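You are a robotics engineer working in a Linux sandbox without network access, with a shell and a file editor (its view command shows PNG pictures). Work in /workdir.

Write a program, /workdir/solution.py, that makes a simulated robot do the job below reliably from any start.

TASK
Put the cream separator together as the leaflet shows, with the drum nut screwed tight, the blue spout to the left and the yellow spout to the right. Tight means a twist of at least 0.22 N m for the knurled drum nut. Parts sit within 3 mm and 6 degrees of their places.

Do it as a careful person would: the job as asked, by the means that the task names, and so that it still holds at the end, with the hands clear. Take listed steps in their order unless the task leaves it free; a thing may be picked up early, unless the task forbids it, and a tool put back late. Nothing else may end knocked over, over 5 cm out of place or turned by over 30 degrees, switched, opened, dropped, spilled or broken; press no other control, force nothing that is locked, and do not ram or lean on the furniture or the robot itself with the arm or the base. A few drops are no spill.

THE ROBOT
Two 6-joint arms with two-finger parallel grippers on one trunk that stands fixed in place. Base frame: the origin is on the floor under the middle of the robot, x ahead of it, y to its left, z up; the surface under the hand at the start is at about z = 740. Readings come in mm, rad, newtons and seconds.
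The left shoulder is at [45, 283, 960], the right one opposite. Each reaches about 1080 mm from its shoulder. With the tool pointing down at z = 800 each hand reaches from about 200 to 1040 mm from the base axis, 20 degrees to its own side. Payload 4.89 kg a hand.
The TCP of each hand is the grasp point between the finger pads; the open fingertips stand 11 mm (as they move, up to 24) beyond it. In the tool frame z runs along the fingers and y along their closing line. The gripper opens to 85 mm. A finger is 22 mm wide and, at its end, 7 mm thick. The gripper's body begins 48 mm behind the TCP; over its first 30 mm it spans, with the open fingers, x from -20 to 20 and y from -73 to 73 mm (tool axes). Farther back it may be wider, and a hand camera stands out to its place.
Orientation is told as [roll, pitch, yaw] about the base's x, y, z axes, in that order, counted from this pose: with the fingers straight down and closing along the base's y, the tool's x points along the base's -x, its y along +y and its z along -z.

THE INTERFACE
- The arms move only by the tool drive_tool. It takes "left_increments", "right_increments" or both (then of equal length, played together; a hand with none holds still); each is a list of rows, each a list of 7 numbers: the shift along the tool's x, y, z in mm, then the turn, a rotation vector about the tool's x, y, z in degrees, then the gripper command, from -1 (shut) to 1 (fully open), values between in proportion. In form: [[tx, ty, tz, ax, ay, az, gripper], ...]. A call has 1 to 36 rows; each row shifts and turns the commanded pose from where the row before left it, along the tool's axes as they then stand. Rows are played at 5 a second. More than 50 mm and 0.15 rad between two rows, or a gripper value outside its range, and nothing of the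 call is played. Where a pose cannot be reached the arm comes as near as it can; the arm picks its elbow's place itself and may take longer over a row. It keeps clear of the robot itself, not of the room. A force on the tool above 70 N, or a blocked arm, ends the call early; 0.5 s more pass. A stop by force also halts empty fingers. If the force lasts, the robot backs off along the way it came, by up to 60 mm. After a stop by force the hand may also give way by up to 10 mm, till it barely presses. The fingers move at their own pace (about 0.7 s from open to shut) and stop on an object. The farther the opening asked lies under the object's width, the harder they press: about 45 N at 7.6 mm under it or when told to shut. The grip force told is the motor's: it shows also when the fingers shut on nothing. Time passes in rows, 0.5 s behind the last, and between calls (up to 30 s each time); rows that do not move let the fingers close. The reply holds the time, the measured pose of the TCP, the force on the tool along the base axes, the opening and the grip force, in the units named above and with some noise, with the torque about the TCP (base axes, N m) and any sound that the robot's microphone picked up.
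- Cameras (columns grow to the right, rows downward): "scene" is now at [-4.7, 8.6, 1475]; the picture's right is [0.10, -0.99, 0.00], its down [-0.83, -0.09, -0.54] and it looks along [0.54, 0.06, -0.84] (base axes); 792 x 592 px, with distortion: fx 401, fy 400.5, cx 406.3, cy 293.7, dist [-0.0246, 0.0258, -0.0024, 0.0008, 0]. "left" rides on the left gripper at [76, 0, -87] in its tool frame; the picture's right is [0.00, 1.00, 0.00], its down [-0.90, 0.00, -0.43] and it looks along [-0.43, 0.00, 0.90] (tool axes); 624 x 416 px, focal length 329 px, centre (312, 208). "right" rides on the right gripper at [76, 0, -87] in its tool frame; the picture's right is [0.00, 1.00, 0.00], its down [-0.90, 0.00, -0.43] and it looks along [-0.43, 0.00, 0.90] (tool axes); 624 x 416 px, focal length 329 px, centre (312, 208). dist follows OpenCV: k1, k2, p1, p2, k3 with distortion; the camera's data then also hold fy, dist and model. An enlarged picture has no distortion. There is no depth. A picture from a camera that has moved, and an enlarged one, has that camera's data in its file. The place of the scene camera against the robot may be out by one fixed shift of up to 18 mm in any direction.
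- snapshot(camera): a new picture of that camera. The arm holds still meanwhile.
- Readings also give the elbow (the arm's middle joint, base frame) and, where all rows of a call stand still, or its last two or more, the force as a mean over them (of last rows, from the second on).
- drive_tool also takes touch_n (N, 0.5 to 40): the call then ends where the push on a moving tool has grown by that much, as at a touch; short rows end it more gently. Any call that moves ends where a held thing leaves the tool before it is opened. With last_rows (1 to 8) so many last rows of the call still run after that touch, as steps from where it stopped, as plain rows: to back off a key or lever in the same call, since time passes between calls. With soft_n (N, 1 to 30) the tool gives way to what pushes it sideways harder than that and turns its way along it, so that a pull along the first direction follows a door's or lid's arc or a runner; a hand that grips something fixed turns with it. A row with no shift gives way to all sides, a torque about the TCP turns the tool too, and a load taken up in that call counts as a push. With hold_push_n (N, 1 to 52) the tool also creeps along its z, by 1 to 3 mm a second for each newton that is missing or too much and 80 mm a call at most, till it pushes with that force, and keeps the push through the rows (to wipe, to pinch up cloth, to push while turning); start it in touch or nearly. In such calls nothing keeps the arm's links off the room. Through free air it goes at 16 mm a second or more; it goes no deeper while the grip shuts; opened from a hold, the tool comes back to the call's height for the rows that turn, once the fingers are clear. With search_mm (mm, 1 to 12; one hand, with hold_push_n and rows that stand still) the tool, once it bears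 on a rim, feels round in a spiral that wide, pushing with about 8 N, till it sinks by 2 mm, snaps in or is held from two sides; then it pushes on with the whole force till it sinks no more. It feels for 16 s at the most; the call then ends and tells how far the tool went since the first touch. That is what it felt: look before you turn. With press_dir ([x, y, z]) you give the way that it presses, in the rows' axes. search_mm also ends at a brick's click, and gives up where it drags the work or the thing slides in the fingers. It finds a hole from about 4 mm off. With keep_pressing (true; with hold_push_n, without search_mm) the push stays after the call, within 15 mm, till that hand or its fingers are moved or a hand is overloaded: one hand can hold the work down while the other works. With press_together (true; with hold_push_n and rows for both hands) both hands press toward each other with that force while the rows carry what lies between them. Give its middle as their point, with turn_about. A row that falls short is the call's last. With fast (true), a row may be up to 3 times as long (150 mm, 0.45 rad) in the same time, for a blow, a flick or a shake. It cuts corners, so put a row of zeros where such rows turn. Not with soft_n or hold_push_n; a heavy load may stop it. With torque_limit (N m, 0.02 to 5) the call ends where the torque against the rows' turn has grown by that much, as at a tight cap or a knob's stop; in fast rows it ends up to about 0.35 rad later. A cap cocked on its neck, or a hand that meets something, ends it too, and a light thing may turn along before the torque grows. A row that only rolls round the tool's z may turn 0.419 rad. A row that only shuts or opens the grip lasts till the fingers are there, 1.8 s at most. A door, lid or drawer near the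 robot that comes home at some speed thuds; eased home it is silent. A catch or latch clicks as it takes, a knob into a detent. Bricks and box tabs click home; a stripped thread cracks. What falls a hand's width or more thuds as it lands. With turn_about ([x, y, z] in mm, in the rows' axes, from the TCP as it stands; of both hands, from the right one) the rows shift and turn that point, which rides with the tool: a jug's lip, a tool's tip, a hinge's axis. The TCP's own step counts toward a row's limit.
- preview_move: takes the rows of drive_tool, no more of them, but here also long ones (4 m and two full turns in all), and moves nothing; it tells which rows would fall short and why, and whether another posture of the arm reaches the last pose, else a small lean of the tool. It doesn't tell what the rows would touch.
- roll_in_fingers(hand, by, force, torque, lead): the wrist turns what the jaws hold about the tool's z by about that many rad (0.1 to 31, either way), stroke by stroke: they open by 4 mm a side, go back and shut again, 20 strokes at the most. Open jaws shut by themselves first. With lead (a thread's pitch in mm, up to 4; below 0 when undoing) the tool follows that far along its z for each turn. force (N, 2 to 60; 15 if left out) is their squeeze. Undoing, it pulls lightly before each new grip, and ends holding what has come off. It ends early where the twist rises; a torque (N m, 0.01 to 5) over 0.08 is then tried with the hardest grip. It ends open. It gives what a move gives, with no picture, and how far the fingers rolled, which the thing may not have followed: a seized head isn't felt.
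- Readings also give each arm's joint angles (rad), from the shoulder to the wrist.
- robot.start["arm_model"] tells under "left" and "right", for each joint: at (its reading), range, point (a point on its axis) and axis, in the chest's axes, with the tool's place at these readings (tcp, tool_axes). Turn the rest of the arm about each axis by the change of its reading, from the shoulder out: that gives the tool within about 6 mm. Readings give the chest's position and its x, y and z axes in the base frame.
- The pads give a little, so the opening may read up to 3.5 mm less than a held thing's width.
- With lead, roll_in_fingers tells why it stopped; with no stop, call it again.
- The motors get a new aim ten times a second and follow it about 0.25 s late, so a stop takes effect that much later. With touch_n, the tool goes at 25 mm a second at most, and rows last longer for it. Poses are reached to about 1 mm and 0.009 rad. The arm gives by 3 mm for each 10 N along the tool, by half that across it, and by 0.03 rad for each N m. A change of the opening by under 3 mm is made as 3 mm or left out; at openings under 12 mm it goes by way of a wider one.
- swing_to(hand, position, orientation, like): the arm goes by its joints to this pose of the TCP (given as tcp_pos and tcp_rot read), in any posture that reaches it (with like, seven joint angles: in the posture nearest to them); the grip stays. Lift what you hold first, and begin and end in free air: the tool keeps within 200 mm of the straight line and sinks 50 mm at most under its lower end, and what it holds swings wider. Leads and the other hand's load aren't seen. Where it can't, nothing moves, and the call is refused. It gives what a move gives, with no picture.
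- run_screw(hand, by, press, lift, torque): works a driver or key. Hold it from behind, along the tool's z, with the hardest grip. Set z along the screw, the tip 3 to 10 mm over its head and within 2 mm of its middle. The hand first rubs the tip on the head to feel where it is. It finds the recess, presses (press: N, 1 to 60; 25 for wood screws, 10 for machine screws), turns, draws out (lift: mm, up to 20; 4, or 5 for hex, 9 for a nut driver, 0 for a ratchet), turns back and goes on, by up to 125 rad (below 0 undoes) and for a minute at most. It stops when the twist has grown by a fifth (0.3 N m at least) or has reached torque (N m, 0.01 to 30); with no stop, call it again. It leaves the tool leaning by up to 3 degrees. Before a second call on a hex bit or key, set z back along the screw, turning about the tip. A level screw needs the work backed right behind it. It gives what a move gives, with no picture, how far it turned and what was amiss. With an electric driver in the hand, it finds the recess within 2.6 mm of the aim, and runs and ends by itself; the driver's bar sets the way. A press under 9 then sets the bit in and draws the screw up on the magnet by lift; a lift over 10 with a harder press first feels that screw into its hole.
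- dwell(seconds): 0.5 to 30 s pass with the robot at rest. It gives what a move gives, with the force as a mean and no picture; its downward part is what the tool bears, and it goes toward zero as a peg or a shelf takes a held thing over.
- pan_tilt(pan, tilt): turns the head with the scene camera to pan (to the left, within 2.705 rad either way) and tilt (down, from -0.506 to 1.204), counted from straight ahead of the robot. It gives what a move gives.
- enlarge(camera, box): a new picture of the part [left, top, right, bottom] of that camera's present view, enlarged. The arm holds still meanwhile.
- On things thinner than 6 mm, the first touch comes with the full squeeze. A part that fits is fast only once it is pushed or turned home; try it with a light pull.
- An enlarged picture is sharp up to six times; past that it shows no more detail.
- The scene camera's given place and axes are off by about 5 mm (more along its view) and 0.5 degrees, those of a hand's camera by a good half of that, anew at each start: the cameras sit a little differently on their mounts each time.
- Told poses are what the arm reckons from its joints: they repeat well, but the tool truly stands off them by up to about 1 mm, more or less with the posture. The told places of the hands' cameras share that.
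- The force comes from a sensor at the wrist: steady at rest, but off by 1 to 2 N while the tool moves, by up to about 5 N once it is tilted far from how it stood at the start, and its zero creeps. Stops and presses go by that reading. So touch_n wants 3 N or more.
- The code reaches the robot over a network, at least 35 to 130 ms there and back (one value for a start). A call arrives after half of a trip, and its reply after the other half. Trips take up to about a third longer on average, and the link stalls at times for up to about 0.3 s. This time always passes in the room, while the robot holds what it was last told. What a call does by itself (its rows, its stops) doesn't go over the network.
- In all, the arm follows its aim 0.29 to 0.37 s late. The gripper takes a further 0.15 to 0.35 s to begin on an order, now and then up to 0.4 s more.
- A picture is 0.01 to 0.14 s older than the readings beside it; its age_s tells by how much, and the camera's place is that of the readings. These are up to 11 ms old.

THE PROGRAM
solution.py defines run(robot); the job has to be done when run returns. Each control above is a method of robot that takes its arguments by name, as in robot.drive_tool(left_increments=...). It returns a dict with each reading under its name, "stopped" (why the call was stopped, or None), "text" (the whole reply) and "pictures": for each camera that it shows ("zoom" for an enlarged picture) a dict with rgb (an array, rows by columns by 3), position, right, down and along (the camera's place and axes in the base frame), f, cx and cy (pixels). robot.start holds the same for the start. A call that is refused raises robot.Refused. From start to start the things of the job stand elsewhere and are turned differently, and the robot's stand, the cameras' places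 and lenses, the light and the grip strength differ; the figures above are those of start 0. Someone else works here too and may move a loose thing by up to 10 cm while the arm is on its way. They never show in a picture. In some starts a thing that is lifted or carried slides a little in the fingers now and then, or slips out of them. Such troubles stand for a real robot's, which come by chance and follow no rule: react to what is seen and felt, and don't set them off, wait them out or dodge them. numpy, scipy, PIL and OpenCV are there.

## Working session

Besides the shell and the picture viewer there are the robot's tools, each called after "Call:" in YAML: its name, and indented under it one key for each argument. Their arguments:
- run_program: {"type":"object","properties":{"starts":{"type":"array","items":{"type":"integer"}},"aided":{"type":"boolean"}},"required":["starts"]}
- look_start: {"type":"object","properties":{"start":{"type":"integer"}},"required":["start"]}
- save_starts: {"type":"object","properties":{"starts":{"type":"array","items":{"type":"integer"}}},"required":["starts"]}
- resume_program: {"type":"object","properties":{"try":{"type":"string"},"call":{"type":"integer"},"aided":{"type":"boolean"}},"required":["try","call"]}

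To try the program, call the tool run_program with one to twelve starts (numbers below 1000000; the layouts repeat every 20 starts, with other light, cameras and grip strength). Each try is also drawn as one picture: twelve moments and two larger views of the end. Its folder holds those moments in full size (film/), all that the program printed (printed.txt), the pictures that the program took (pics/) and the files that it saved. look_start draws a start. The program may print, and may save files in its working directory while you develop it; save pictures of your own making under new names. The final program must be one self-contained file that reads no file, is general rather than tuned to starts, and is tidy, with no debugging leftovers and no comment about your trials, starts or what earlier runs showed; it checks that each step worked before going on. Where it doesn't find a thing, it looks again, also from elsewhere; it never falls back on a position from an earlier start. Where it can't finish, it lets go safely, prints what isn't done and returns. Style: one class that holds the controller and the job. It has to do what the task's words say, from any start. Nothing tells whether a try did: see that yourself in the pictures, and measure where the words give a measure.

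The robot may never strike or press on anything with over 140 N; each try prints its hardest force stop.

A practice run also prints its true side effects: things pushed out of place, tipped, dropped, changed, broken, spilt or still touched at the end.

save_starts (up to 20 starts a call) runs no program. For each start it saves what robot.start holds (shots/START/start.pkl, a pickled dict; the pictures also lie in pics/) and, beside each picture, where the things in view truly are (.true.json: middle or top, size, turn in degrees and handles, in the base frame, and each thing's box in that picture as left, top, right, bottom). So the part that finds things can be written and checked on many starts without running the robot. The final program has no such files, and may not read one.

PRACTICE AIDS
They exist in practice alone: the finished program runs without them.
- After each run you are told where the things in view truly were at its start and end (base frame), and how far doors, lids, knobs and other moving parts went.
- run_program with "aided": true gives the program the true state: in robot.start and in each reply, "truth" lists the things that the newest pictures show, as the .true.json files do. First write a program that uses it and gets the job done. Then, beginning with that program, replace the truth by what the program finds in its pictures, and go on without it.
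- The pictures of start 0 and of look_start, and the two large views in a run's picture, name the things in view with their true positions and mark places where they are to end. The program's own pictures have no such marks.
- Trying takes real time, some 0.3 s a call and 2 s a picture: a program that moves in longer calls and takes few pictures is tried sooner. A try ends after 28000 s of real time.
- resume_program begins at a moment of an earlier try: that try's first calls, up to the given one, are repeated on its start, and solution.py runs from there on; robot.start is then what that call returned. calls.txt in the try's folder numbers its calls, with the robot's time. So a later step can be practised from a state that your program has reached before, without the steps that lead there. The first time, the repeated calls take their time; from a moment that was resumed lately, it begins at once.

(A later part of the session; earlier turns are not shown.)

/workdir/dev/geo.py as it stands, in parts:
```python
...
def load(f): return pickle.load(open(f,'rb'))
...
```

```bash
cd /workdir; cat dev/lib0.py dev/e8.py; cat dev/vlib.py dev/t9.py dev/t7.py; cat dev/mont.py
```

```text
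import numpy as np, pickle, time
from PIL import Image
from scipy.spatial.transform import Rotation as Rot
R0=np.diag([-1.,1,-1])
def ori(yaw=0,tilt=0):
    # tilt>0: fingers lean forward (away from camera side)
    return Rot.from_euler('z',yaw,degrees=True).as_matrix()@Rot.from_euler('y',-tilt,degrees=True).as_matrix()@R0
class B:
    def __init__(s,robot):
        s.r=robot; s.last=robot.start; s.g={'left':1.,'right':1.}; s.n=0; s.log=[]
        s.truth=robot.start.get('truth')
    def pose(s,h):
        return np.array(s.last[h+'_tcp_pos'],float),Rot.from_euler('xyz',s.last[h+'_tcp_rot']).as_matrix()@R0
    def call(s,name,**k):
        t=time.time()
        r=getattr(s.r,name)(**k)
        if 'left_tcp_pos' in r: s.last=r
        s.dt=time.time()-t
        return r
    def move(s,h,p,R=None,g=None,step=45,settle=0,**k):
        p0,Ra=s.pose(h); R=Ra if R is None else R
        if g is not None: s.g[h]=g
        rv=Rot.from_matrix(Ra.T@R).as_rotvec(); d=np.array(p,float)-p0
        n=max(1,int(np.ceil(max(np.linalg.norm(d)/step,np.linalg.norm(rv)/0.14))))
        rows=[];Rc=Ra
        for i in range(n):
            rows.append([*(Rc.T@d/n),*np.degrees(rv/n),s.g[h]]); Rc=Rc@Rot.from_rotvec(rv/n).as_matrix()
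        rows+=[[0,0,0,0,0,0,s.g[h]]]*settle
        for i in range(0,len(rows),36):
            r=s.call('drive_tool',**{h+'_increments':[[float(v) for v in x] for x in rows[i:i+36]]},**k)
            if r['stopped']: print('STOP',r['stopped']); break
        return r
    def grip(s,h,w,n=5):
        s.g[h]=float(np.clip(w/42.5-1,-1,1))
        return s.call('drive_tool',**{h+'_increments':[[0,0,0,0,0,0,s.g[h]]]*n})
    def err(s,h,p,R):
        p0,Ra=s.pose(h); return np.round(p0-p,2),np.round(np.degrees(Rot.from_matrix(Ra@R.T).as_rotvec()),2)
    def cam(s,h):
        p,R=s.pose(h); return p+R@[76,0,-87],R@np.array([[0,1,0],[-.9026,0,-.4305],[-.4305,0,.9026]]).T
    def shot(s,h,name,pt=None,rad=None):
        if pt is None: r=s.call('snapshot',camera=h); p=r['pictures'][h]
        else:
            c,M=s.cam(h); q=M.T@(np.array(pt)-c); u=312+329*q[0]/q[2]; v=208+329*q[1]/q[2]; e=max(35,329*rad/q[2])
            box=[int(max(0,u-e*1.5)),int(max(0,v-e)),int(min(624,u+e*1.5)),int(min(416,v+e))]
            r=s.call('enlarge',camera=h,box=box); p=r['pictures']['zoom']
        p=dict(p); p['tcp']=s.pose(h) if h!='scene' else None; p['hand']=h; p['truth']=r.get('truth')
        pickle.dump(p,open(name+'.pkl','wb')); Image.fromarray(p['rgb']).save(name+'.png')
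        return p
    def view(s,h,pt,dist,yaw=0,tilt=0):
        R=ori(yaw,tilt); c=np.array(pt,float)-dist*(R@[-.4305,0,.9026]); return c-R@[76,0,-87],R
    def T(s,name,i=0):
        return [t for t in s.truth if t['name']==name][i]
def tip(w): return 11+np.sqrt(57.5**2-(37-(85-w)/2)**2)-44
def run(robot):
    b=B(robot); h='right'
    def mot():
        t=[x for x in b.call('snapshot',camera='scene')['truth'] if x['name']=='separator motor'][0]; return np.array(t['centre'][:2]),t['yaw']
    def P(tag,r):
        m=[(x['centre'],x['yaw'],x['tilt']) for x in r['truth'] if x['name']=='separator motor']
        print(tag,r['clock'],r[h+'_tcp_pos'],np.round(np.degrees(r[h+'_tcp_rot']),1).tolist(),'F',r[h+'_wrist_force'],r[h+'_moment'],'w',r[h+'_width'],r[h+'_finger_force'],(r['stopped'] or '')[:40],m)
    b.call('dwell',seconds=.5)
    for mode in ('in','pin'):
        M,y0=mot(); turn=-178 if mode=='in' else 178; sg=np.sign(turn)
        lead=0 if mode=='in' else 35
        w=60 if mode=='in' else 73
        a=(y0+90)-sg*lead; tot=turn+sg*(0 if mode=='in' else lead-18); mid=a+tot/2; a-=180*np.round(mid/180)
        b.move(h,[*M,900],ori(a),g=w/42.5-1,settle=2)
        P('down',b.move(h,[*M,814.7+tip(w)],step=10,touch_n=6,settle=1))
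        if mode=='in': P('spread',b.grip(h,80,2))
        b.shot(h,mode+'0')
        n=int(np.ceil(abs(tot)/5))
        rows=[[0,0,0,0,0,float(-tot/n),b.g[h]]]*n
        for k in range(0,n,10):
            P('turn',b.call('drive_tool',**{h+'_increments':rows[k:k+10]})); b.shot(h,f'{mode}{k+1}')
        if mode=='in': P('rel',b.grip(h,62,2))
        else: P('back',b.call('drive_tool',**{h+'_increments':[[0,0,0,0,0,float(sg*5),b.g[h]]]*3}))
        P('up',b.move(h,[*M,950])); b.move(h,[*M,950],ori(0))
    b.shot('scene','end')
import pickle,numpy as np,cv2,time,glob,json
from PIL import Image
np.set_printoptions(suppress=True,precision=2,linewidth=170)
src=open('/workdir/src/a_head.py').read()+open('/workdir/src/c_vision.py').read()
import os
if os.path.exists('/workdir/src/d_scene.py'): src+=open('/workdir/src/d_scene.py').read()
exec(src)
def job():
    j=SeparatorJob.__new__(SeparatorJob); j.offsets={'left':np.zeros(6),'right':np.zeros(6)}; j.sections={}; return j
def ld(j,f,w=85):
    p=pickle.load(open(f if f.endswith('.pkl') else f+'.pkl','rb')); v=j.make_view(p['hand'],p,w); v.p=p; return v
def draw(j,v,things,out=None,k=1):
    im=np.nan_to_num(v.image,nan=120).astype(np.uint8); im=(im*.5+v.p['rgb']*.5).astype(np.uint8) if hasattr(v,'p') else im
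    im=cv2.resize(im,None,fx=k,fy=k,interpolation=cv2.INTER_CUBIC)
    for t in things:
        rings=np.array(PARTS[t.name].rings); P=j.circle(rings[:,:1],rings[:,1:],np.arange(0,360,5.))
        ok=j.exposed(t.name,P,(v.origin-t.pos)@t.rot)
        for u in j.project(v,t.pos+P[ok]@t.rot.T)*k:
            if 0<=u[0]<im.shape[1] and 0<=u[1]<im.shape[0]: im[int(u[1]),int(u[0])]=(255,0,255)
    if out: Image.fromarray(im).save(out)
    return im
def sheet(ims,cols=3,out='/workdir/t.png'):
    ims=list(ims); h=max(i.shape[0] for i in ims); w=max(i.shape[1] for i in ims)
    ims=[np.pad(i,((0,h-i.shape[0]),(0,w-i.shape[1]),(0,0))) for i in ims]
    while len(ims)%cols: ims.append(ims[0]*0)
    Image.fromarray(np.vstack([np.hstack(ims[i:i+cols]) for i in range(0,len(ims),cols)])).save(out)
from t7 import *
import sys
ims=[]
for s in map(int,sys.argv[1:]):
    j=job(); D=f'/workdir/runs/012_start{s}/'; t0=time.time()
    V=[ld(j,D+f'sv_{h}{i}') for h in('left','right') for i in range(4)]; T=truth(V)
    j.cloth={h:j.table_colour([v for v in V if v.hand==h]) for h in SIDE}
    m=j.identify(V,['motor'],[])[0]; print(s,j.cloth,m.pos,[t for t in T if t[0]=='motor'],time.time()-t0)
    C=[]
    for h in SIDE:
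        c=[ld(j,D+f'cal_{h}{i}') for i in (2,1,0,5)]; j.offsets[h],pos,r=j.calibrate(c,m.pos); print(h,j.offsets[h],pos,round(r,2))
        m.pos=pos; m.rot=LEVEL; a=[j.aligned(m,ld(j,D+f'cal_{h}{i}')) for i in range(7)]; print('  lugs',[None if x is None else round(float(j.wrap(j.heading(x),180)),1) for x in a]); C+=c
    for v in V: j.mount(v,j.offsets[v.hand])
    m.rot=a[0]; print('label',j.heading(j.label_side(m,V+C)))
    F=j.identify(V,ORDER,[m]); print(time.time()-t0)
    for f in F:
        e=min([(np.linalg.norm(f.pos[:2]-c),n,y) for n,c,y in T]); print((f.name,round(float(f.match),2),round(float(e[0]),1))+((f.pos[:2].round().tolist(),) if e[1]!=f.name or e[0]>5 else ())+((round(j.heading(f.rot)),e[2]) if 'spout' in f.name else ()),end=' ')
    print(len(F))
    L=np.array(j.trace_leaflet(V,F+[m])); print(L[::5,:2].T)
    for v in (V[2],V[6],V[5]):
        im=draw(j,v,F+[m])
        for x,y,r,b,t in L:
            u=j.project(v,np.array([x,y,t])); cv2.circle(im,(int(u[0]),int(u[1])),2,(255,0,0),-1)
        ims.append(im)
sheet(ims,3)
from vlib import *
NM={'separator motor':'motor','drum base':'base','rubber seal':'seal','cone disc':'disc','parting disc':'parting disc','drum hood':'hood','skim milk spout':'blue spout','cream spout':'yellow spout','float chamber':'chamber','float':'float','milk bowl':'bowl','milk stopper':'stopper','knurled drum nut':'nut'}
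def truth(V):
    out=[]
    for v in V:
        for t in v.p['truth']:
            if t['name'] in NM:
                c=np.array(t['centre'][:2],float)
                if 'spout' in t['name']: a=np.radians(t['yaw']); c-=29*np.array([np.cos(a),np.sin(a)])
                if not any(np.linalg.norm(c-o[1])<5 for o in out): out.append((NM[t['name']],c,t['yaw']))
    return out
PROBE={'motor':(30,74),'base':(40,8),'seal':(35.7,6),'disc':(22,10),'parting disc':(23,11),'hood':(28,65),'nut':(15,13),'blue spout':(36,54),'yellow spout':(36,30),'chamber':(46,19),'float':(14,14),'bowl':(55,21),'stopper':(5,100)}
def tint(j,n,v,p):
    P=j.circle(*PROBE[n],np.arange(0,360,10.))[None]; c=j.sample(v,p+P)[0][j.exposed(n,P+[0,0,1],v.origin-p)[0]]
    c=c[np.isfinite(c[:,0])]
    if len(c)<5: return np.zeros(3)
    return np.log((np.median(c,0)+5)/(v.cloth+5))
if __name__=='__main__':
  cal=pickle.load(open('cal1.pkl','rb'))
  import sys
  for s in map(int,sys.argv[1:]):
    j=job(); j.offsets={h:cal[s,h][:6] for h in('left','right')}
    V=[ld(j,f'/workdir/runs/012_start{s}/sv_{h}{i}') for h in('left','right') for i in range(4)]
    for v in V: v.cloth=np.nanmedian(v.image.reshape(-1,3),0)
    print(s,[v.cloth for v in V]); T=truth(V); t0=time.time()
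    for n in PARTS:
        z=740+{'seal':16,'stopper':6}.get(n,0); good=[];bad=[]
        for v in V:
            for sc,p in j.candidates(n,v,np.array([v.origin[0]+30,v.origin[1],z]),LEVEL,300,1.5,8):
                d=[(np.linalg.norm(p[:2]-c),m) for m,c,_ in T]; 
                if any(a<6 and m==n for a,m in d): good.append((sc,tint(j,n,v,p)))
                else: bad.append((sc,min(d)[1],min(d)[0],tint(j,n,v,p)))
        bad.sort(key=lambda b:-b[0])
        print(n,'| good',np.array(sorted([g[0] for g in good]))[::-1], np.mean([g[1] for g in good],0) if good else '', np.std([g[1] for g in good],0) if good else '','\n      bad',[(round(float(b[0]),2),b[1],int(b[2]),np.round(b[3],1).tolist()) for b in bad[:3]])
    print(time.time()-t0)
    sheet([v.p['rgb'] for v in V],4,'/workdir/t.png')
import sys
from PIL import Image, ImageDraw
def mont(files,out='/workdir/t.png',cols=3,w=624):
    ims=[Image.open(f).convert('RGB') for f in files]
    h=int(w*ims[0].size[1]/ims[0].size[0])
    W=Image.new('RGB',(w*cols,h*((len(ims)+cols-1)//cols)))
    for i,m in enumerate(ims):
        m=m.resize((w,h),Image.LANCZOS); ImageDraw.Draw(m).text((3,3),files[i].split('/')[-1],fill=(255,255,0))
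        W.paste(m,((i%cols)*w,(i//cols)*h))
    W.save(out)
if __name__=='__main__':
    mont(sys.argv[3:],cols=int(sys.argv[1]),w=int(sys.argv[2]))
```

```bash
cd /workdir; cat dev/e7.py dev/e6.py dev/e5.py | head -330
```

```text
def tip(w): return 11+np.sqrt(57.5**2-(37-(85-w)/2)**2)-44
def run(robot):
    b=B(robot)
    def P(tag,r,h):
        m=[(x['centre'],x['yaw'],x['tilt']) for x in r['truth'] if x['name']=='separator motor']
        print(tag,r['clock'],r[h+'_tcp_pos'],np.round(np.degrees(r[h+'_tcp_rot']),1),'F',r[h+'_wrist_force'],r[h+'_moment'],'w',r[h+'_width'],(r['stopped'] or '')[:40],m)
    M=np.array(b.T('separator motor')['centre'][:2]); y0=b.T('separator motor')['yaw']; turn=(-90-y0+180)%360-180
    for hh,s in (('left',1),('right',-1)):
        for i,(x,y) in enumerate([(430,80+s*400),(690,80+s*400),(690,80+s*140),(430,80+s*140)]):
            b.move(hh,[x,y,1070],ori(0,-20),settle=1); b.shot(hh,f'sv_{hh}{i}')
        c=[*M,844]
        for i,(yaw,tilt,d) in enumerate([(0,-25,260),(0,15,200),(-80,5,200),(-80,-25,220),(80,-25,220),(80,5,200),(0,0,200)]):
            p,R=b.view(hh,c,d,yaw,tilt); b.move(hh,p,R,settle=2); b.shot(hh,f'cal_{hh}{i}',c,85)
        if hh=='right' and abs(turn)>4:
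            h=hh; sg=np.sign(turn); a=(y0+90)-sg*40; mid=a+(turn+sg*21.5)/2; a-=180*np.round(mid/180)
            b.move(h,[*M,900],ori(a),g=80/42.5-1,settle=2)
            P('down',b.move(h,[*M,815+tip(80)],step=10,touch_n=6,settle=1),h); b.shot(h,'m0')
            tot=turn+sg*21.5; n=int(np.ceil(abs(tot)/5))
            rows=[[0,0,0,0,0,float(-tot/n),b.g[h]]]*n
            for k in range(0,n,8):
                P('turn',b.call('drive_tool',**{h+'_increments':rows[k:k+8]}),h); b.shot(h,f'm{k+1}')
            P('back',b.call('drive_tool',**{h+'_increments':[[0,0,0,0,0,float(sg*5),b.g[h]]]*3}),h)
            P('up',b.move(h,[*M,950]),h); b.shot(h,'m_end')
        b.move(hh,[430,s*430,1080],ori(0))
    b.shot('scene','end')
def Z(a): return Rot.from_euler('z',a,degrees=True).as_matrix()[:2,:2]
def run(robot):
    b=B(robot); h='left'
    def P(tag,r):
        m=[(x['centre'],x['yaw'],x['tilt']) for x in r['truth'] if x['name']=='separator motor']
        print(tag,r['clock'],r[h+'_tcp_pos'],'F',r[h+'_wrist_force'],r[h+'_moment'],'w',r[h+'_width'],(r['stopped'] or '')[:40],m)
    M=np.array(b.T('separator motor')['centre'][:2]); y0=b.T('separator motor')['yaw']; turn=(-90-y0+180)%360-180
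    for hh,s in (('left',1),('right',-1)):
        for i,(x,y) in enumerate([(400,60+s*380),(620,60+s*380),(620,60+s*130),(400,60+s*130)]):
            b.move(hh,[x+30,y,1050],ori(0,-20),settle=2); b.shot(hh,f'sv_{hh}{i}')
        b.move(hh,[430,s*430,1080],ori(0))
    a=-turn/2
    p=M+Z(a)@[0,62.5]
    b.move(h,[*p,1000],ori(a),g=18/42.5-1)
    P('pre',b.move(h,[*p,826+24],step=20,settle=1)); b.shot(h,'m_pre')
    P('g',b.grip(h,0,2))
    P('up',b.move(h,[*p,826+26],settle=3))
    for k in range(1,7):
        rows=[[0,0,0,0,0,-turn/30,-1]]*5
        P('turn',b.call('drive_tool',left_increments=rows,turn_about=[0,-62.5,0])); b.shot(h,f'm_{k}')
    P('open',b.grip(h,18,2)); p=b.pose(h)[0]
    P('up',b.move(h,[p[0],p[1],1000])); b.move(h,[430,430,1080],ori(0)); b.shot('scene','end')
def tip(w): return 11+np.sqrt(57.5**2-(37-(85-w)/2)**2)-44
def Z(a): return Rot.from_euler('z',a,degrees=True).as_matrix()[:2,:2]
def run(robot):
    b=B(robot); h='left'
    b.call('dwell',seconds=.5)
    def P(tag,r):
        print(tag,r['clock'],r[h+'_tcp_pos'],'F',r[h+'_wrist_force'],r[h+'_moment'],'w',r[h+'_width'],r[h+'_finger_force'],(r['stopped'] or '')[:20],[l for l in r['text'].split('\n') if not l.startswith(('left','right','chest','head','clock','stopped'))])
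    def S(n,*a,hand=None):
        p=b.shot(hand or h,n,*a); L=[(x['centre'],x['yaw'],x['tilt']) for x in p['truth'] if x['name']==watch]; print(n,L); return L
    def other(): return 'right' if h=='left' else 'left'
    def sg(): return 1 if h=='left' else -1
    M=np.array([470.2,100.2])
    def do(name,tag,c,off,yaw0,yaw1,ztip,w,pre,seat,under,hand):
        nonlocal watch,h
        watch=name; h=hand; c=np.array(c,float)
        o=other()
        b.move(o,[470,100-sg()*330,1000],ori(sg()*90,0),g=1)
        b.move(h,[*(c+Z(yaw0)@[0,off]),1080],ori(yaw0),g=pre/42.5-1)
        z=740+ztip+tip(w); p=c+Z(yaw0)@[0,off]
        b.move(h,[*p,z+70],settle=1); S(tag+'_h')
        P('pre',b.move(h,[*p,z],step=20,settle=1)); S(tag+'_pre')
        P('g',b.grip(h,0,2))
        zt=z-740+under
        b.move(h,[*p,zt]); p=M+Z(yaw1)@[0,off]
        P('over',b.move(h,[*p,zt],ori(yaw1),settle=2)); S(tag+'_over')
        b.move(o,[470,100-sg()*190,under+25],ori(sg()*90,72),settle=1); S(tag+'_under',[*M,under+15],75 if tag not in('float','plug') else 40,hand=o)
        b.move(o,[470,100-sg()*330,1000],ori(sg()*90,0))
        b.move(h,[*p,z-740+seat+25],step=20,touch_n=6)
        P('low',b.move(h,[*p,z-740+seat-14],step=3,touch_n=6,soft_n=2)); S(tag+'_low')
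        P('open',b.grip(h,pre,2))
        b.move(h,[*p,zt+10]); b.move(h,[*M,zt+10],ori(yaw1),g=1,settle=1); S(tag+'_done')
    watch=None
    p0,Ra=b.pose('left')
    for tgt in ([248,400,800],[300,400,800],[300,400,1080],[1200,400,800],[350,-300,800]):
        r=b.call('preview_move',left_increments=[[*map(float,Ra.T@(np.array(tgt)-p0)),0,0,0,1]]); print(tgt,round(b.dt,2),r)
    b.move('right',[470,-230,1000],ori(0))
    do('skim milk spout','blue',[311,400.3],62.5,-90,-93,39,2.5,16,840,980,'left')
    b.move('left',[470,430,1080],ori(0))
    do('cream spout','yel',[297.8,-242],-62.5,90,87,17,2.5,16,888,990,'right')
    b.move('right',[470,-230,1080],ori(0))
    do('float chamber','cham',[584.5,266],0,0,0,44,57,72,915,990,'left')
    do('float','float',[426.5,423.5],0,0,0,15.5,13,24,945,1020,'left')
    do('milk bowl','bowl',[596,506.4],0,0,0,14,21,36,972,1040,'left')
    do('milk stopper','plug',[280.7,263.8],0,0,0,88,25,42,985,1090,'left')
```

View /workdir/start0/pics/000_scene.png

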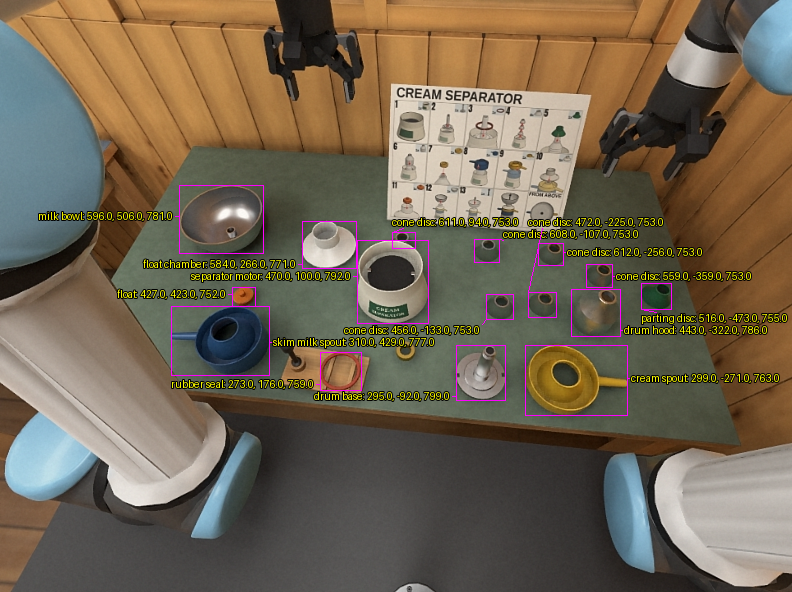

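```bash
cd /workdir/dev; time python3 t9.py 102 107 108; ls ../runs/001_start0 ../runs/003_start0 ../pics | head -120
```

```text
102 {'left': array([109.72, 123.  , 108.29], dtype=float32), 'right': array([109.49, 117.65,  96.58], dtype=float32)} [557.9  88.8 740. ] [('motor', array([557.,  90.]), 177.0)] 1.1190521717071533
left [ 1.89 -4.14  0.58 -7.59 -0.41  2.5 ] [555.4   89.63 738.39] 0.09
  lugs [-3.4, -3.1, -3.5, -3.3, -3.4, -3.5, -3.3]
right [-0.49  0.14  4.76  5.73 -1.21  3.51] [557.7   91.45 740.87] 0.08
  lugs [-3.2, -3.1, -3.4, -3.3, -3.2, -3.2, -3.1]
label 176.8008520551155
14.45171308517456
('bowl', 1.24, 1.8) ('blue spout', 1.35, 1.0, 94, 94.0) ('yellow spout', 1.33, 2.4, -89, -88.0) ('chamber', 1.29, 1.9) ('base', 1.13, 0.4) ('hood', 0.91, 0.9) ('seal', 1.3, 1.7) ('float', 1.29, 0.8) ('parting disc', 1.17, 1.0) ('disc', 1.34, 1.7) ('disc', 1.33, 1.5) ('disc', 1.33, 1.7) ('disc', 1.32, 2.0) ('disc', 1.32, 1.0) ('disc', 1.31, 3.1) ('nut', 1.26, 77.5, [401.0, 79.0]) ('stopper', 0.94, 87.2, [305.0, 212.0]) 17
[[ 912.  832.  752.  702.  702.  702.  702.  702.  702.  702.  732.  732.  757.  732.  707.  707.  707.  707.  707.  712.  712.  712.  712.  712.  792.]
 [-430. -410. -390. -370. -350. -330. -310. -290. -270. -250. -230. -210. -190. -170. -150. -130. -110.  -90.  -70.  -50.  -30.  -10.   10.   30.   50.]]
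107 {'left': array([118.44, 121.08, 100.2 ], dtype=float32), 'right': array([101.12, 105.35,  88.45], dtype=float32)} [453.3  74.2 740. ] [('motor', array([455.,  76.]), -100.0)] 1.041553020477295
left [ 2.06 -2.17  4.92 -0.58 -5.01  1.74] [454.48  76.95 738.68] 0.12
  lugs [79.6, 79.2, 79.2, 79.6, 79.5, 79.4, 79.5]
right [ 4.31 -1.64  1.76 -5.79 -8.72 13.1 ] [453.38  77.23 739.42] 0.13
  lugs [79.3, 79.0, 79.1, 79.3, 79.3, 79.3, 79.3]
label -100.66754207997309
14.301799058914185
('bowl', 1.21, 1.3) ('blue spout', 1.33, 1.8, 92, 92.0) ('yellow spout', 1.34, 1.9, -89, -89.0) ('chamber', 1.29, 0.9) ('base', 1.16, 2.6) ('hood', 1.28, 2.4) ('seal', 1.3, 2.4) ('float', 1.2, 1.3) ('parting disc', 0.95, 4.2) ('disc', 1.33, 2.0) ('disc', 1.32, 3.0) ('disc', 1.31, 2.1) ('disc', 1.31, 1.5) ('disc', 1.31, 1.1) ('disc', 1.3, 1.4) ('nut', 1.18, 94.3, [304.0, -55.0]) ('stopper', 1.0, 87.8, [302.0, 159.0]) 17
[[ 887.  742.  742.  742.  692.  692.  692.  692.  692.  692.  692.  697.  697.  697.  697.  867.  867.  867.  867.  867.  867.  867.  867.]
 [-485. -465. -445. -425. -405. -385. -365. -345. -325. -305. -285. -265. -245. -225. -205. -185. -165. -145. -125. -105.  -85.  -65.  -45.]]
108 {'left': array([133.76, 148.19, 131.72], dtype=float32), 'right': array([145.89, 155.64, 134.32], dtype=float32)} [508.9  -8.  740. ] [('motor', array([509.,  -9.]), 88.0)] 1.0081658363342285
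left [-0.21  1.53  6.17 -3.66  0.22 -2.73] [509.06  -8.37 739.1 ] 0.1
  lugs [88.4, 88.3, 88.3, 88.4, 88.4, 88.3, 88.4]
right [-1.7   1.75  3.71  1.9   3.24 -1.95] [509.78  -7.96 738.42] 0.11
  lugs [88.3, 88.3, 88.2, 88.3, 88.3, 88.2, 88.4]
label 88.34511796339896
13.559978008270264
('bowl', 1.18, 0.5) ('blue spout', 1.34, 1.0, -67, -67.0) ('yellow spout', 1.08, 1.9, -104, -104.0) ('chamber', 1.24, 1.4) ('base', 1.21, 2.7) ('hood', 1.33, 1.4) ('seal', 1.31, 0.9) ('float', 1.25, 2.0) ('parting disc', 1.23, 1.9) ('disc', 1.34, 2.4) ('disc', 1.31, 2.6) ('disc', 1.3, 1.5) ('disc', 1.29, 1.9) ('disc', 1.27, 3.1) ('disc', 0.99, 1.8) ('nut', 1.16, 122.0, [334.0, -23.0]) ('stopper', 1.2, 86.9, [335.0, 186.0]) 17
[[ 922.  917.  772.  772.  767.  757.  757.  757.  752.  752.  752.  747.  747.  747.  747.]
 [-495. -475. -455. -435. -415. -395. -375. -355. -335. -315. -295. -275. -255. -235. -215.]]
../pics:

../runs/001_start0:
a.png
b.png
c.png
calls.txt
d.png
e.png
f.png
film
film.png
l1.png
l2.png
l3.png
l4.png
leaf.png
pics
printed.txt
solution.py

../runs/003_start0:
Lblue0.pkl
Lblue0.png
Lblue1.pkl
Lblue1.png
Lbowl0.pkl
Lbowl0.png
Lbowl1.pkl
Lbowl1.png
Lcham0.pkl
Lcham0.png
Lcham1.pkl
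Lcham1.png
Lfloat0.pkl
Lfloat0.png
Lfloat1.pkl
Lfloat1.png
Lm0.pkl
Lm0.png
Lm1.pkl
Lm1.png
Lm2.pkl
Lm2.png
Lm3.pkl
Lm3.png
Lm4.pkl
Lm4.png
Lm5.pkl
Lm5.png
Lm6.pkl
Lm6.png
Lnut0.pkl
Lnut0.png
Lnut1.pkl
Lnut1.png
Lplug0.pkl
Lplug0.png
Lplug1.pkl
Lplug1.png
Lseal0.pkl
Lseal0.png
Lseal1.pkl
Lseal1.png
Rbase0.pkl
Rbase0.png
Rbase1.pkl
Rbase1.png
Rdisc0.pkl
Rdisc0.png
Rdisc1.pkl
Rdisc1.png
Rhood0.pkl
Rhood0.png
Rhood1.pkl
Rhood1.png
Rm0.pkl
Rm0.png
Rm1.pkl
Rm1.png
Rm2.pkl
Rm2.png
Rm3.pkl
Rm3.png
Rm4.pkl
Rm4.png
Rm5.pkl
Rm5.png
Rpart0.pkl
Rpart0.png
Rpart1.pkl
Rpart1.png
Ryel0.pkl
Ryel0.png
Ryel1.pkl
Ryel1.png
calls.txt
film
film.png
pics
printed.txt
solution.py
real	0m44.310s
user	0m44.433s
sys	0m2.787s
```

View /workdir/runs/001_start0/leaf.png

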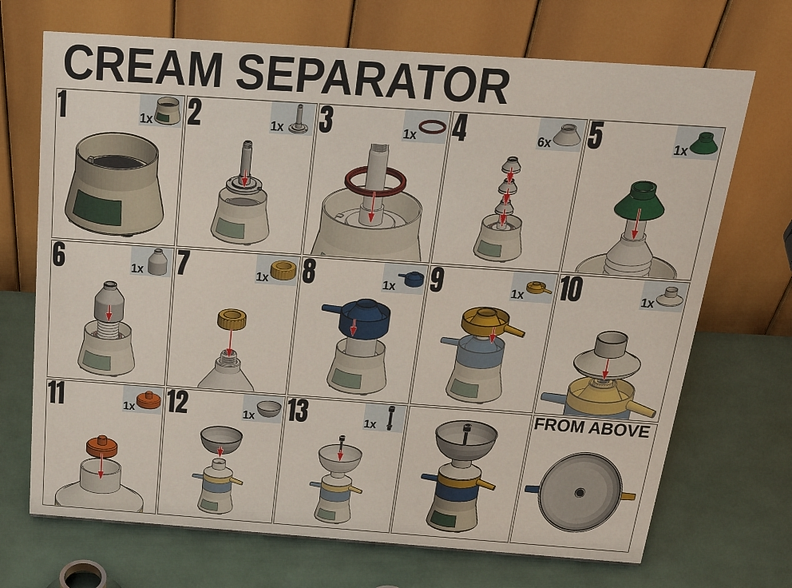

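View /workdir/t.png

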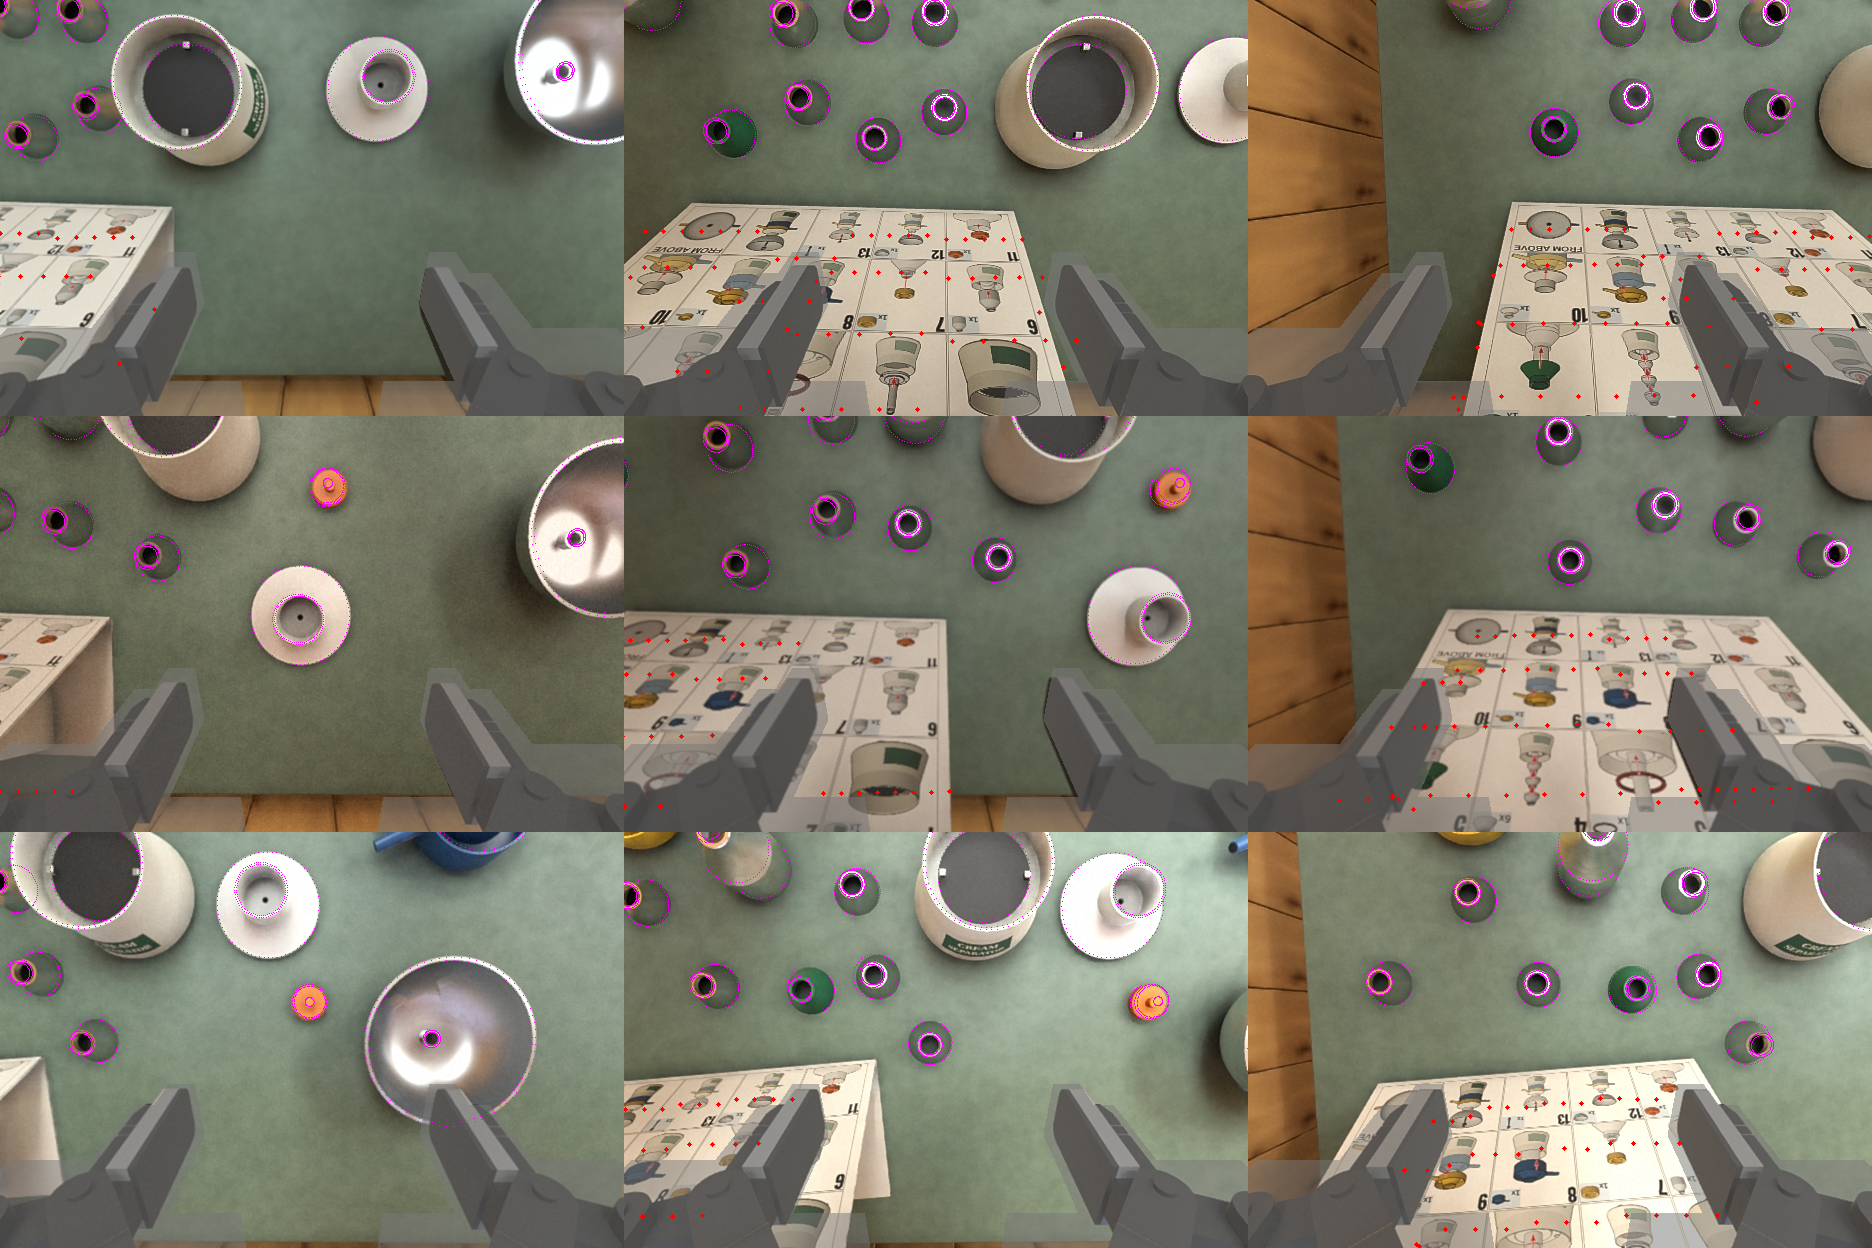

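```bash
cd /workdir; cat > dev/t10.py <<'E'
import pickle,numpy as np,glob
from scipy.spatial.transform import Rotation as R
np.set_printoptions(suppress=True,precision=3,linewidth=200)
for s in range(0,20,2):
    d=pickle.load(open(f'/workdir/shots/{s}/start.pkl','rb'))
    for h in ('left','right'):
        p=d['pictures'][h]; rot=R.from_euler('xyz',d[h+'_tcp_rot']).as_matrix()@np.diag([-1,1,-1.])
        print(s,h,(np.array(p['position'])-d[h+'_tcp_pos'])@rot,np.array(p['along'])@rot,np.array(p['right'])@rot,p['f'],p['cx'],p['cy'],p['rgb'].shape,np.array(d[h+'_tcp_pos']),[k for k in p if k not in('rgb','position','along','right','down','f','cx','cy')])
for f in glob.glob('/workdir/runs/012_start10*/cal_left1.pkl'):
    p=pickle.load(open(f,'rb')); t,rot=p['tcp']; print((np.array(p['position'])-t)@rot,np.array(p['along'])@rot,p['f'],p['cx'],p['cy'],p['rgb'].shape)
E
python3 dev/t10.py; cat runs/010_start0/printed.txt | cut -c1-260 | tail -60
```

```text
0 left [ 76.5   0.5 -85.9] [-0.43   0.     0.903] [0.002 1.    0.   ] 328.6 312.0 208.0 (416, 624, 3) [ 620.9  224.  1104.9] ['age_s']
0 right [ 74.928   0.1   -86.05 ] [-0.43   0.001  0.903] [ 0.001  1.    -0.   ] 328.6 312.0 208.0 (416, 624, 3) [ 527.7 -291.5 1061.7] ['age_s']
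2 left [ 76.329   0.274 -86.254] [-0.431  0.001  0.903] [ 0.001  1.    -0.001] 328.6 312.0 208.0 (416, 624, 3) [ 538.6  154.  1093.2] ['age_s']
2 right [ 75.701  -0.449 -86.2  ] [-0.432 -0.001  0.902] [-0.001  1.    -0.   ] 328.6 312.0 208.0 (416, 624, 3) [ 665.7 -292.3 1093.2] ['age_s']
4 left [ 76.628  -0.1   -85.953] [-0.429  0.     0.903] [0.002 1.    0.001] 328.6 312.0 208.0 (416, 624, 3) [ 552.8  228.8 1064.3] ['age_s']
4 right [ 76.6   0.8 -86.4] [-0.43   0.001  0.903] [ 0.002  1.    -0.   ] 328.6 312.0 208.0 (416, 624, 3) [ 599.9 -253.5 1017.5] ['age_s']
6 left [ 76.628   0.5   -86.053] [-0.43  -0.001  0.903] [0.001 1.    0.001] 328.6 312.0 208.0 (416, 624, 3) [ 560.5  283.  1053.9] ['age_s']
6 right [ 74.9   0.1 -86.3] [-0.431  0.     0.902] [0.001 1.    0.   ] 328.6 312.0 208.0 (416, 624, 3) [ 615.5 -256.6 1042.6] ['age_s']
8 left [ 75.9   0.1 -85.9] [-0.43   0.002  0.903] [ 0.001  1.    -0.002] 328.6 312.0 208.0 (416, 624, 3) [ 552.7   92.5 1084.6] ['age_s']
8 right [ 76.5  -1.2 -86.2] [-0.431  0.001  0.902] [ 0.     1.    -0.001] 328.6 312.0 208.0 (416, 624, 3) [ 548.8 -355.6 1031.6] ['age_s']
10 left [ 76.2   0.4 -85.9] [-0.432  0.     0.902] [0.002 1.    0.001] 328.6 312.0 208.0 (416, 624, 3) [ 524.1  199.1 1031.7] ['age_s']
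10 right [ 76.3  -1.  -86.3] [-0.432 -0.     0.902] [0.002 1.    0.001] 328.6 312.0 208.0 (416, 624, 3) [ 529.4 -324.6 1058.4] ['age_s']
12 left [ 76.7  -0.4 -86. ] [-0.431 -0.     0.902] [0.001 1.    0.   ] 328.6 312.0 208.0 (416, 624, 3) [ 646.3  277.4 1113.3] ['age_s']
12 right [ 76.    1.  -86.1] [-0.431  0.     0.902] [ 0.  1. -0.] 328.6 312.0 208.0 (416, 624, 3) [ 665.4 -299.1 1063.5] ['age_s']
14 left [ 75.7   0.  -85.8] [-0.43  -0.     0.903] [-0.  1.  0.] 328.6 312.0 208.0 (416, 624, 3) [ 544.5  131.4 1116. ] ['age_s']
14 right [ 77.4  -0.8 -86. ] [-0.429  0.001  0.903] [ 0.001  1.    -0.   ] 328.6 312.0 208.0 (416, 624, 3) [ 594.9 -416.6 1107.4] ['age_s']
16 left [ 76.1   0.4 -85.7] [-0.43  -0.     0.903] [-0.002  1.    -0.001] 328.6 312.0 208.0 (416, 624, 3) [ 595.7  124.4 1048.1] ['age_s']
16 right [ 75.601  -0.649 -86.1  ] [-0.431 -0.     0.902] [-0.002  1.    -0.001] 328.6 312.0 208.0 (416, 624, 3) [ 587.6 -324.5 1106.8] ['age_s']
18 left [ 76.6   0.2 -86.1] [-0.431 -0.001  0.902] [-0.002  1.     0.001] 328.6 312.0 208.0 (416, 624, 3) [ 511.8  228.6 1105.5] ['age_s']
18 right [ 75.6   0.8 -86.4] [-0.431 -0.002  0.902] [-0.002  1.     0.001] 328.6 312.0 208.0 (416, 624, 3) [ 649.6 -192.6 1065.7] ['age_s']
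[ 76.741  -0.128 -86.012] [-0.43  -0.001  0.903] 489.4 314.2 207.3 (416, 624, 3)
[ 76.833  -0.251 -86.15 ] [-0.43  -0.001  0.903] 490.5 315.0 209.5 (416, 624, 3)
[ 76.684  -0.079 -85.882] [-0.429  0.     0.904] 489.4 314.2 210.2 (416, 624, 3)
yel_h [([299.0, -271.0, 763.0], -87.0, 0)]
pre 437.6 [361.1, -242.0, 781.9] F [-0.1, 0.3, -0.4] [-0.05, -0.02, 0.02] w 15.5 0.0  []
yel_pre [([299.0, -271.0, 763.0], -87.0, 0)]
g 439.4 [361.0, -242.0, 781.9] F [-0.2, 0.0, 0.0] [-0.04, -0.02, 0.03] w 4.0 40.6  []
over 444.4 [533.6, 96.5, 1032.6] F [-0.3, -0.3, -1.6] [0.04, -0.1, 0.0] w 4.0 40.6  []
yel_over [([471.0, 71.0, 1013.0], -90.0, 1)]
yel_under [([471.0, 71.0, 1012.0], -90.0, 1)]
STOP stopped in row 13 (right hand): the force on the tool changed by as much as was asked; the commanded pose now lies on the row's line, as far along as the tool got
low 457.6 [532.1, 97.1, 926.2] F [0.2, -0.1, 0.3] [0.12, -0.03, -0.01] w 4.0 41.2 stopped in row 13 (r []
yel_low [([470.0, 71.0, 907.0], -90.0, 0)]
open 459.3 [532.1, 97.1, 926.3] F [-0.1, -0.1, -0.6] [0.01, -0.01, 0.01] w 16.0 0.1  []
yel_done [([470.0, 71.0, 907.0], -90.0, 0)]
cham_h [([584.0, 266.0, 771.0], -5.0, 0)]
pre 476.1 [584.5, 265.6, 804.1] F [-0.1, -0.3, -0.5] [0.04, -0.03, 0.0] w 72.5 0.1  []
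cham_pre [([584.0, 266.0, 771.0], -5.0, 0)]
g 478.6 [584.5, 265.6, 804.3] F [-0.1, -0.2, -0.5] [0.04, -0.08, -0.01] w 57.5 44.2  []
over 482.6 [469.7, 100.4, 1053.7] F [-0.6, 0.1, -1.1] [-0.01, -0.1, 0.01] w 57.5 44.0  []
cham_over [([470.0, 100.0, 1020.0], -5.0, 1)]
cham_under [([470.0, 101.0, 1020.0], -5.0, 1)]
STOP stopped in row 14 (left hand): the force on the tool changed by as much as was asked; the commanded pose now lies on the row's line, as far along as the tool got
low 494.3 [470.6, 99.8, 974.4] F [-0.3, 0.1, 0.2] [-0.01, -0.07, 0.0] w 57.5 44.3 stopped in row 14 (l []
cham_low [([470.0, 100.0, 941.0], -5.0, 0)]
open 496.0 [470.6, 99.8, 974.4] F [-0.5, 0.2, -0.3] [-0.03, -0.09, 0.01] w 72.8 0.0  []
cham_done [([470.0, 100.0, 941.0], -5.0, 0)]
float_h [([427.0, 423.0, 752.0], -173.0, 0)]
pre 505.9 [427.0, 423.4, 780.3] F [0.1, 0.1, -0.4] [-0.01, -0.01, 0.0] w 24.0 0.0  []
float_pre [([427.0, 423.0, 752.0], -173.0, 0)]
g 507.9 [427.1, 423.5, 780.4] F [0.2, -0.1, -0.2] [0.02, 0.01, 0.01] w 12.8 45.3  []
over 512.8 [469.0, 99.5, 1059.3] F [0.0, 0.6, -1.1] [-0.1, -0.01, 0.0] w 12.8 44.6  []
float_over [([469.0, 100.0, 1031.0], -173.0, 0)]
float_under [([469.0, 100.0, 1031.0], -173.0, 0)]
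STOP stopped in row 13 (left hand): the force on the tool changed by as much as was asked; the commanded pose now lies on the row's line, as far along as the tool got
low 524.4 [470.2, 100.5, 981.4] F [-0.3, 0.3, 0.9] [-0.06, -0.13, 0.03] w 12.8 45.0 stopped in row 13 (l []
float_low [([470.0, 100.0, 953.0], -174.0, 0)]
open 526.1 [470.0, 100.6, 981.3] F [-0.7, 0.4, -0.5] [-0.08, -0.1, 0.01] w 23.2 0.1  []
float_done [([470.0, 103.0, 954.0], -169.0, 9)]
bowl_h [([596.0, 506.0, 781.0], 113.0, 0)]
pre 537.1 [595.9, 506.6, 778.5] F [-0.7, 0.2, -0.5] [-0.02, -0.11, 0.01] w 36.5 0.0  []
bowl_pre [([596.0, 506.0, 781.0], 113.0, 0)]
g 539.2 [596.0, 506.6, 778.6] F [-0.3, 0.5, -0.2] [-0.05, -0.1, 0.01] w 20.8 44.4  []
over 544.4 [469.4, 100.2, 1078.9] F [-0.1, 0.2, -1.8] [-0.03, -0.01, 0.0] w 20.8 44.4  []
bowl_over [([470.0, 100.0, 1081.0], 109.0, 1)]
bowl_under [([470.0, 100.0, 1081.0], 109.0, 1)]
STOP stopped in row 12 (left hand): the force on the tool changed by as much as was asked; the commanded pose now lies on the row's line, as far along as the tool got
low 555.5 [470.2, 100.1, 1007.1] F [0.0, 0.1, -1.7] [0.0, 0.03, 0.01] w 20.8 44.8 stopped in row 12 (l []
bowl_low [([470.0, 100.0, 1010.0], 109.0, 4)]
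open 557.5 [470.2, 100.2, 1007.8] F [-0.3, -0.1, 0.8] [-0.02, -0.05, 0.01] w 36.5 0.4  []
bowl_done [([451.0, 119.0, 1003.0], 106.0, 23)]
plug_h [([281.0, 264.0, 796.0], -94.0, 0)]
pre 567.6 [281.4, 263.5, 851.9] F [-0.2, 0.0, -0.5] [0.0, -0.03, 0.0] w 42.5 0.0  []
plug_pre [([281.0, 264.0, 796.0], -94.0, 0)]
g 569.8 [281.3, 263.5, 852.0] F [-0.2, 0.0, -0.1] [0.0, -0.03, 0.01] w 22.0 44.6  []
over 574.5 [470.8, 99.6, 1203.0] F [-0.7, 0.5, -0.6] [-0.08, -0.1, 0.0] w 22.0 44.7  []
plug_over [([470.0, 100.0, 1148.0], -95.0, 0)]
plug_under [([470.0, 100.0, 1148.0], -95.0, 0)]
STOP stopped in row 14 (left hand): the force on the tool changed by as much as was asked; the commanded pose now lies on the row's line, as far along as the tool got
low 587.7 [471.0, 100.6, 1086.8] F [-0.4, 0.3, 0.6] [-0.02, -0.1, 0.02] w 22.0 45.3 stopped in row 14 (l []
plug_low [([470.0, 101.0, 1032.0], -95.0, 0)]
open 589.5 [470.9, 100.7, 1086.9] F [-0.7, 0.0, -0.2] [-0.01, -0.11, 0.01] w 42.5 0.1  []
plug_done [([434.0, 135.0, 992.0], -167.0, 102)]
```

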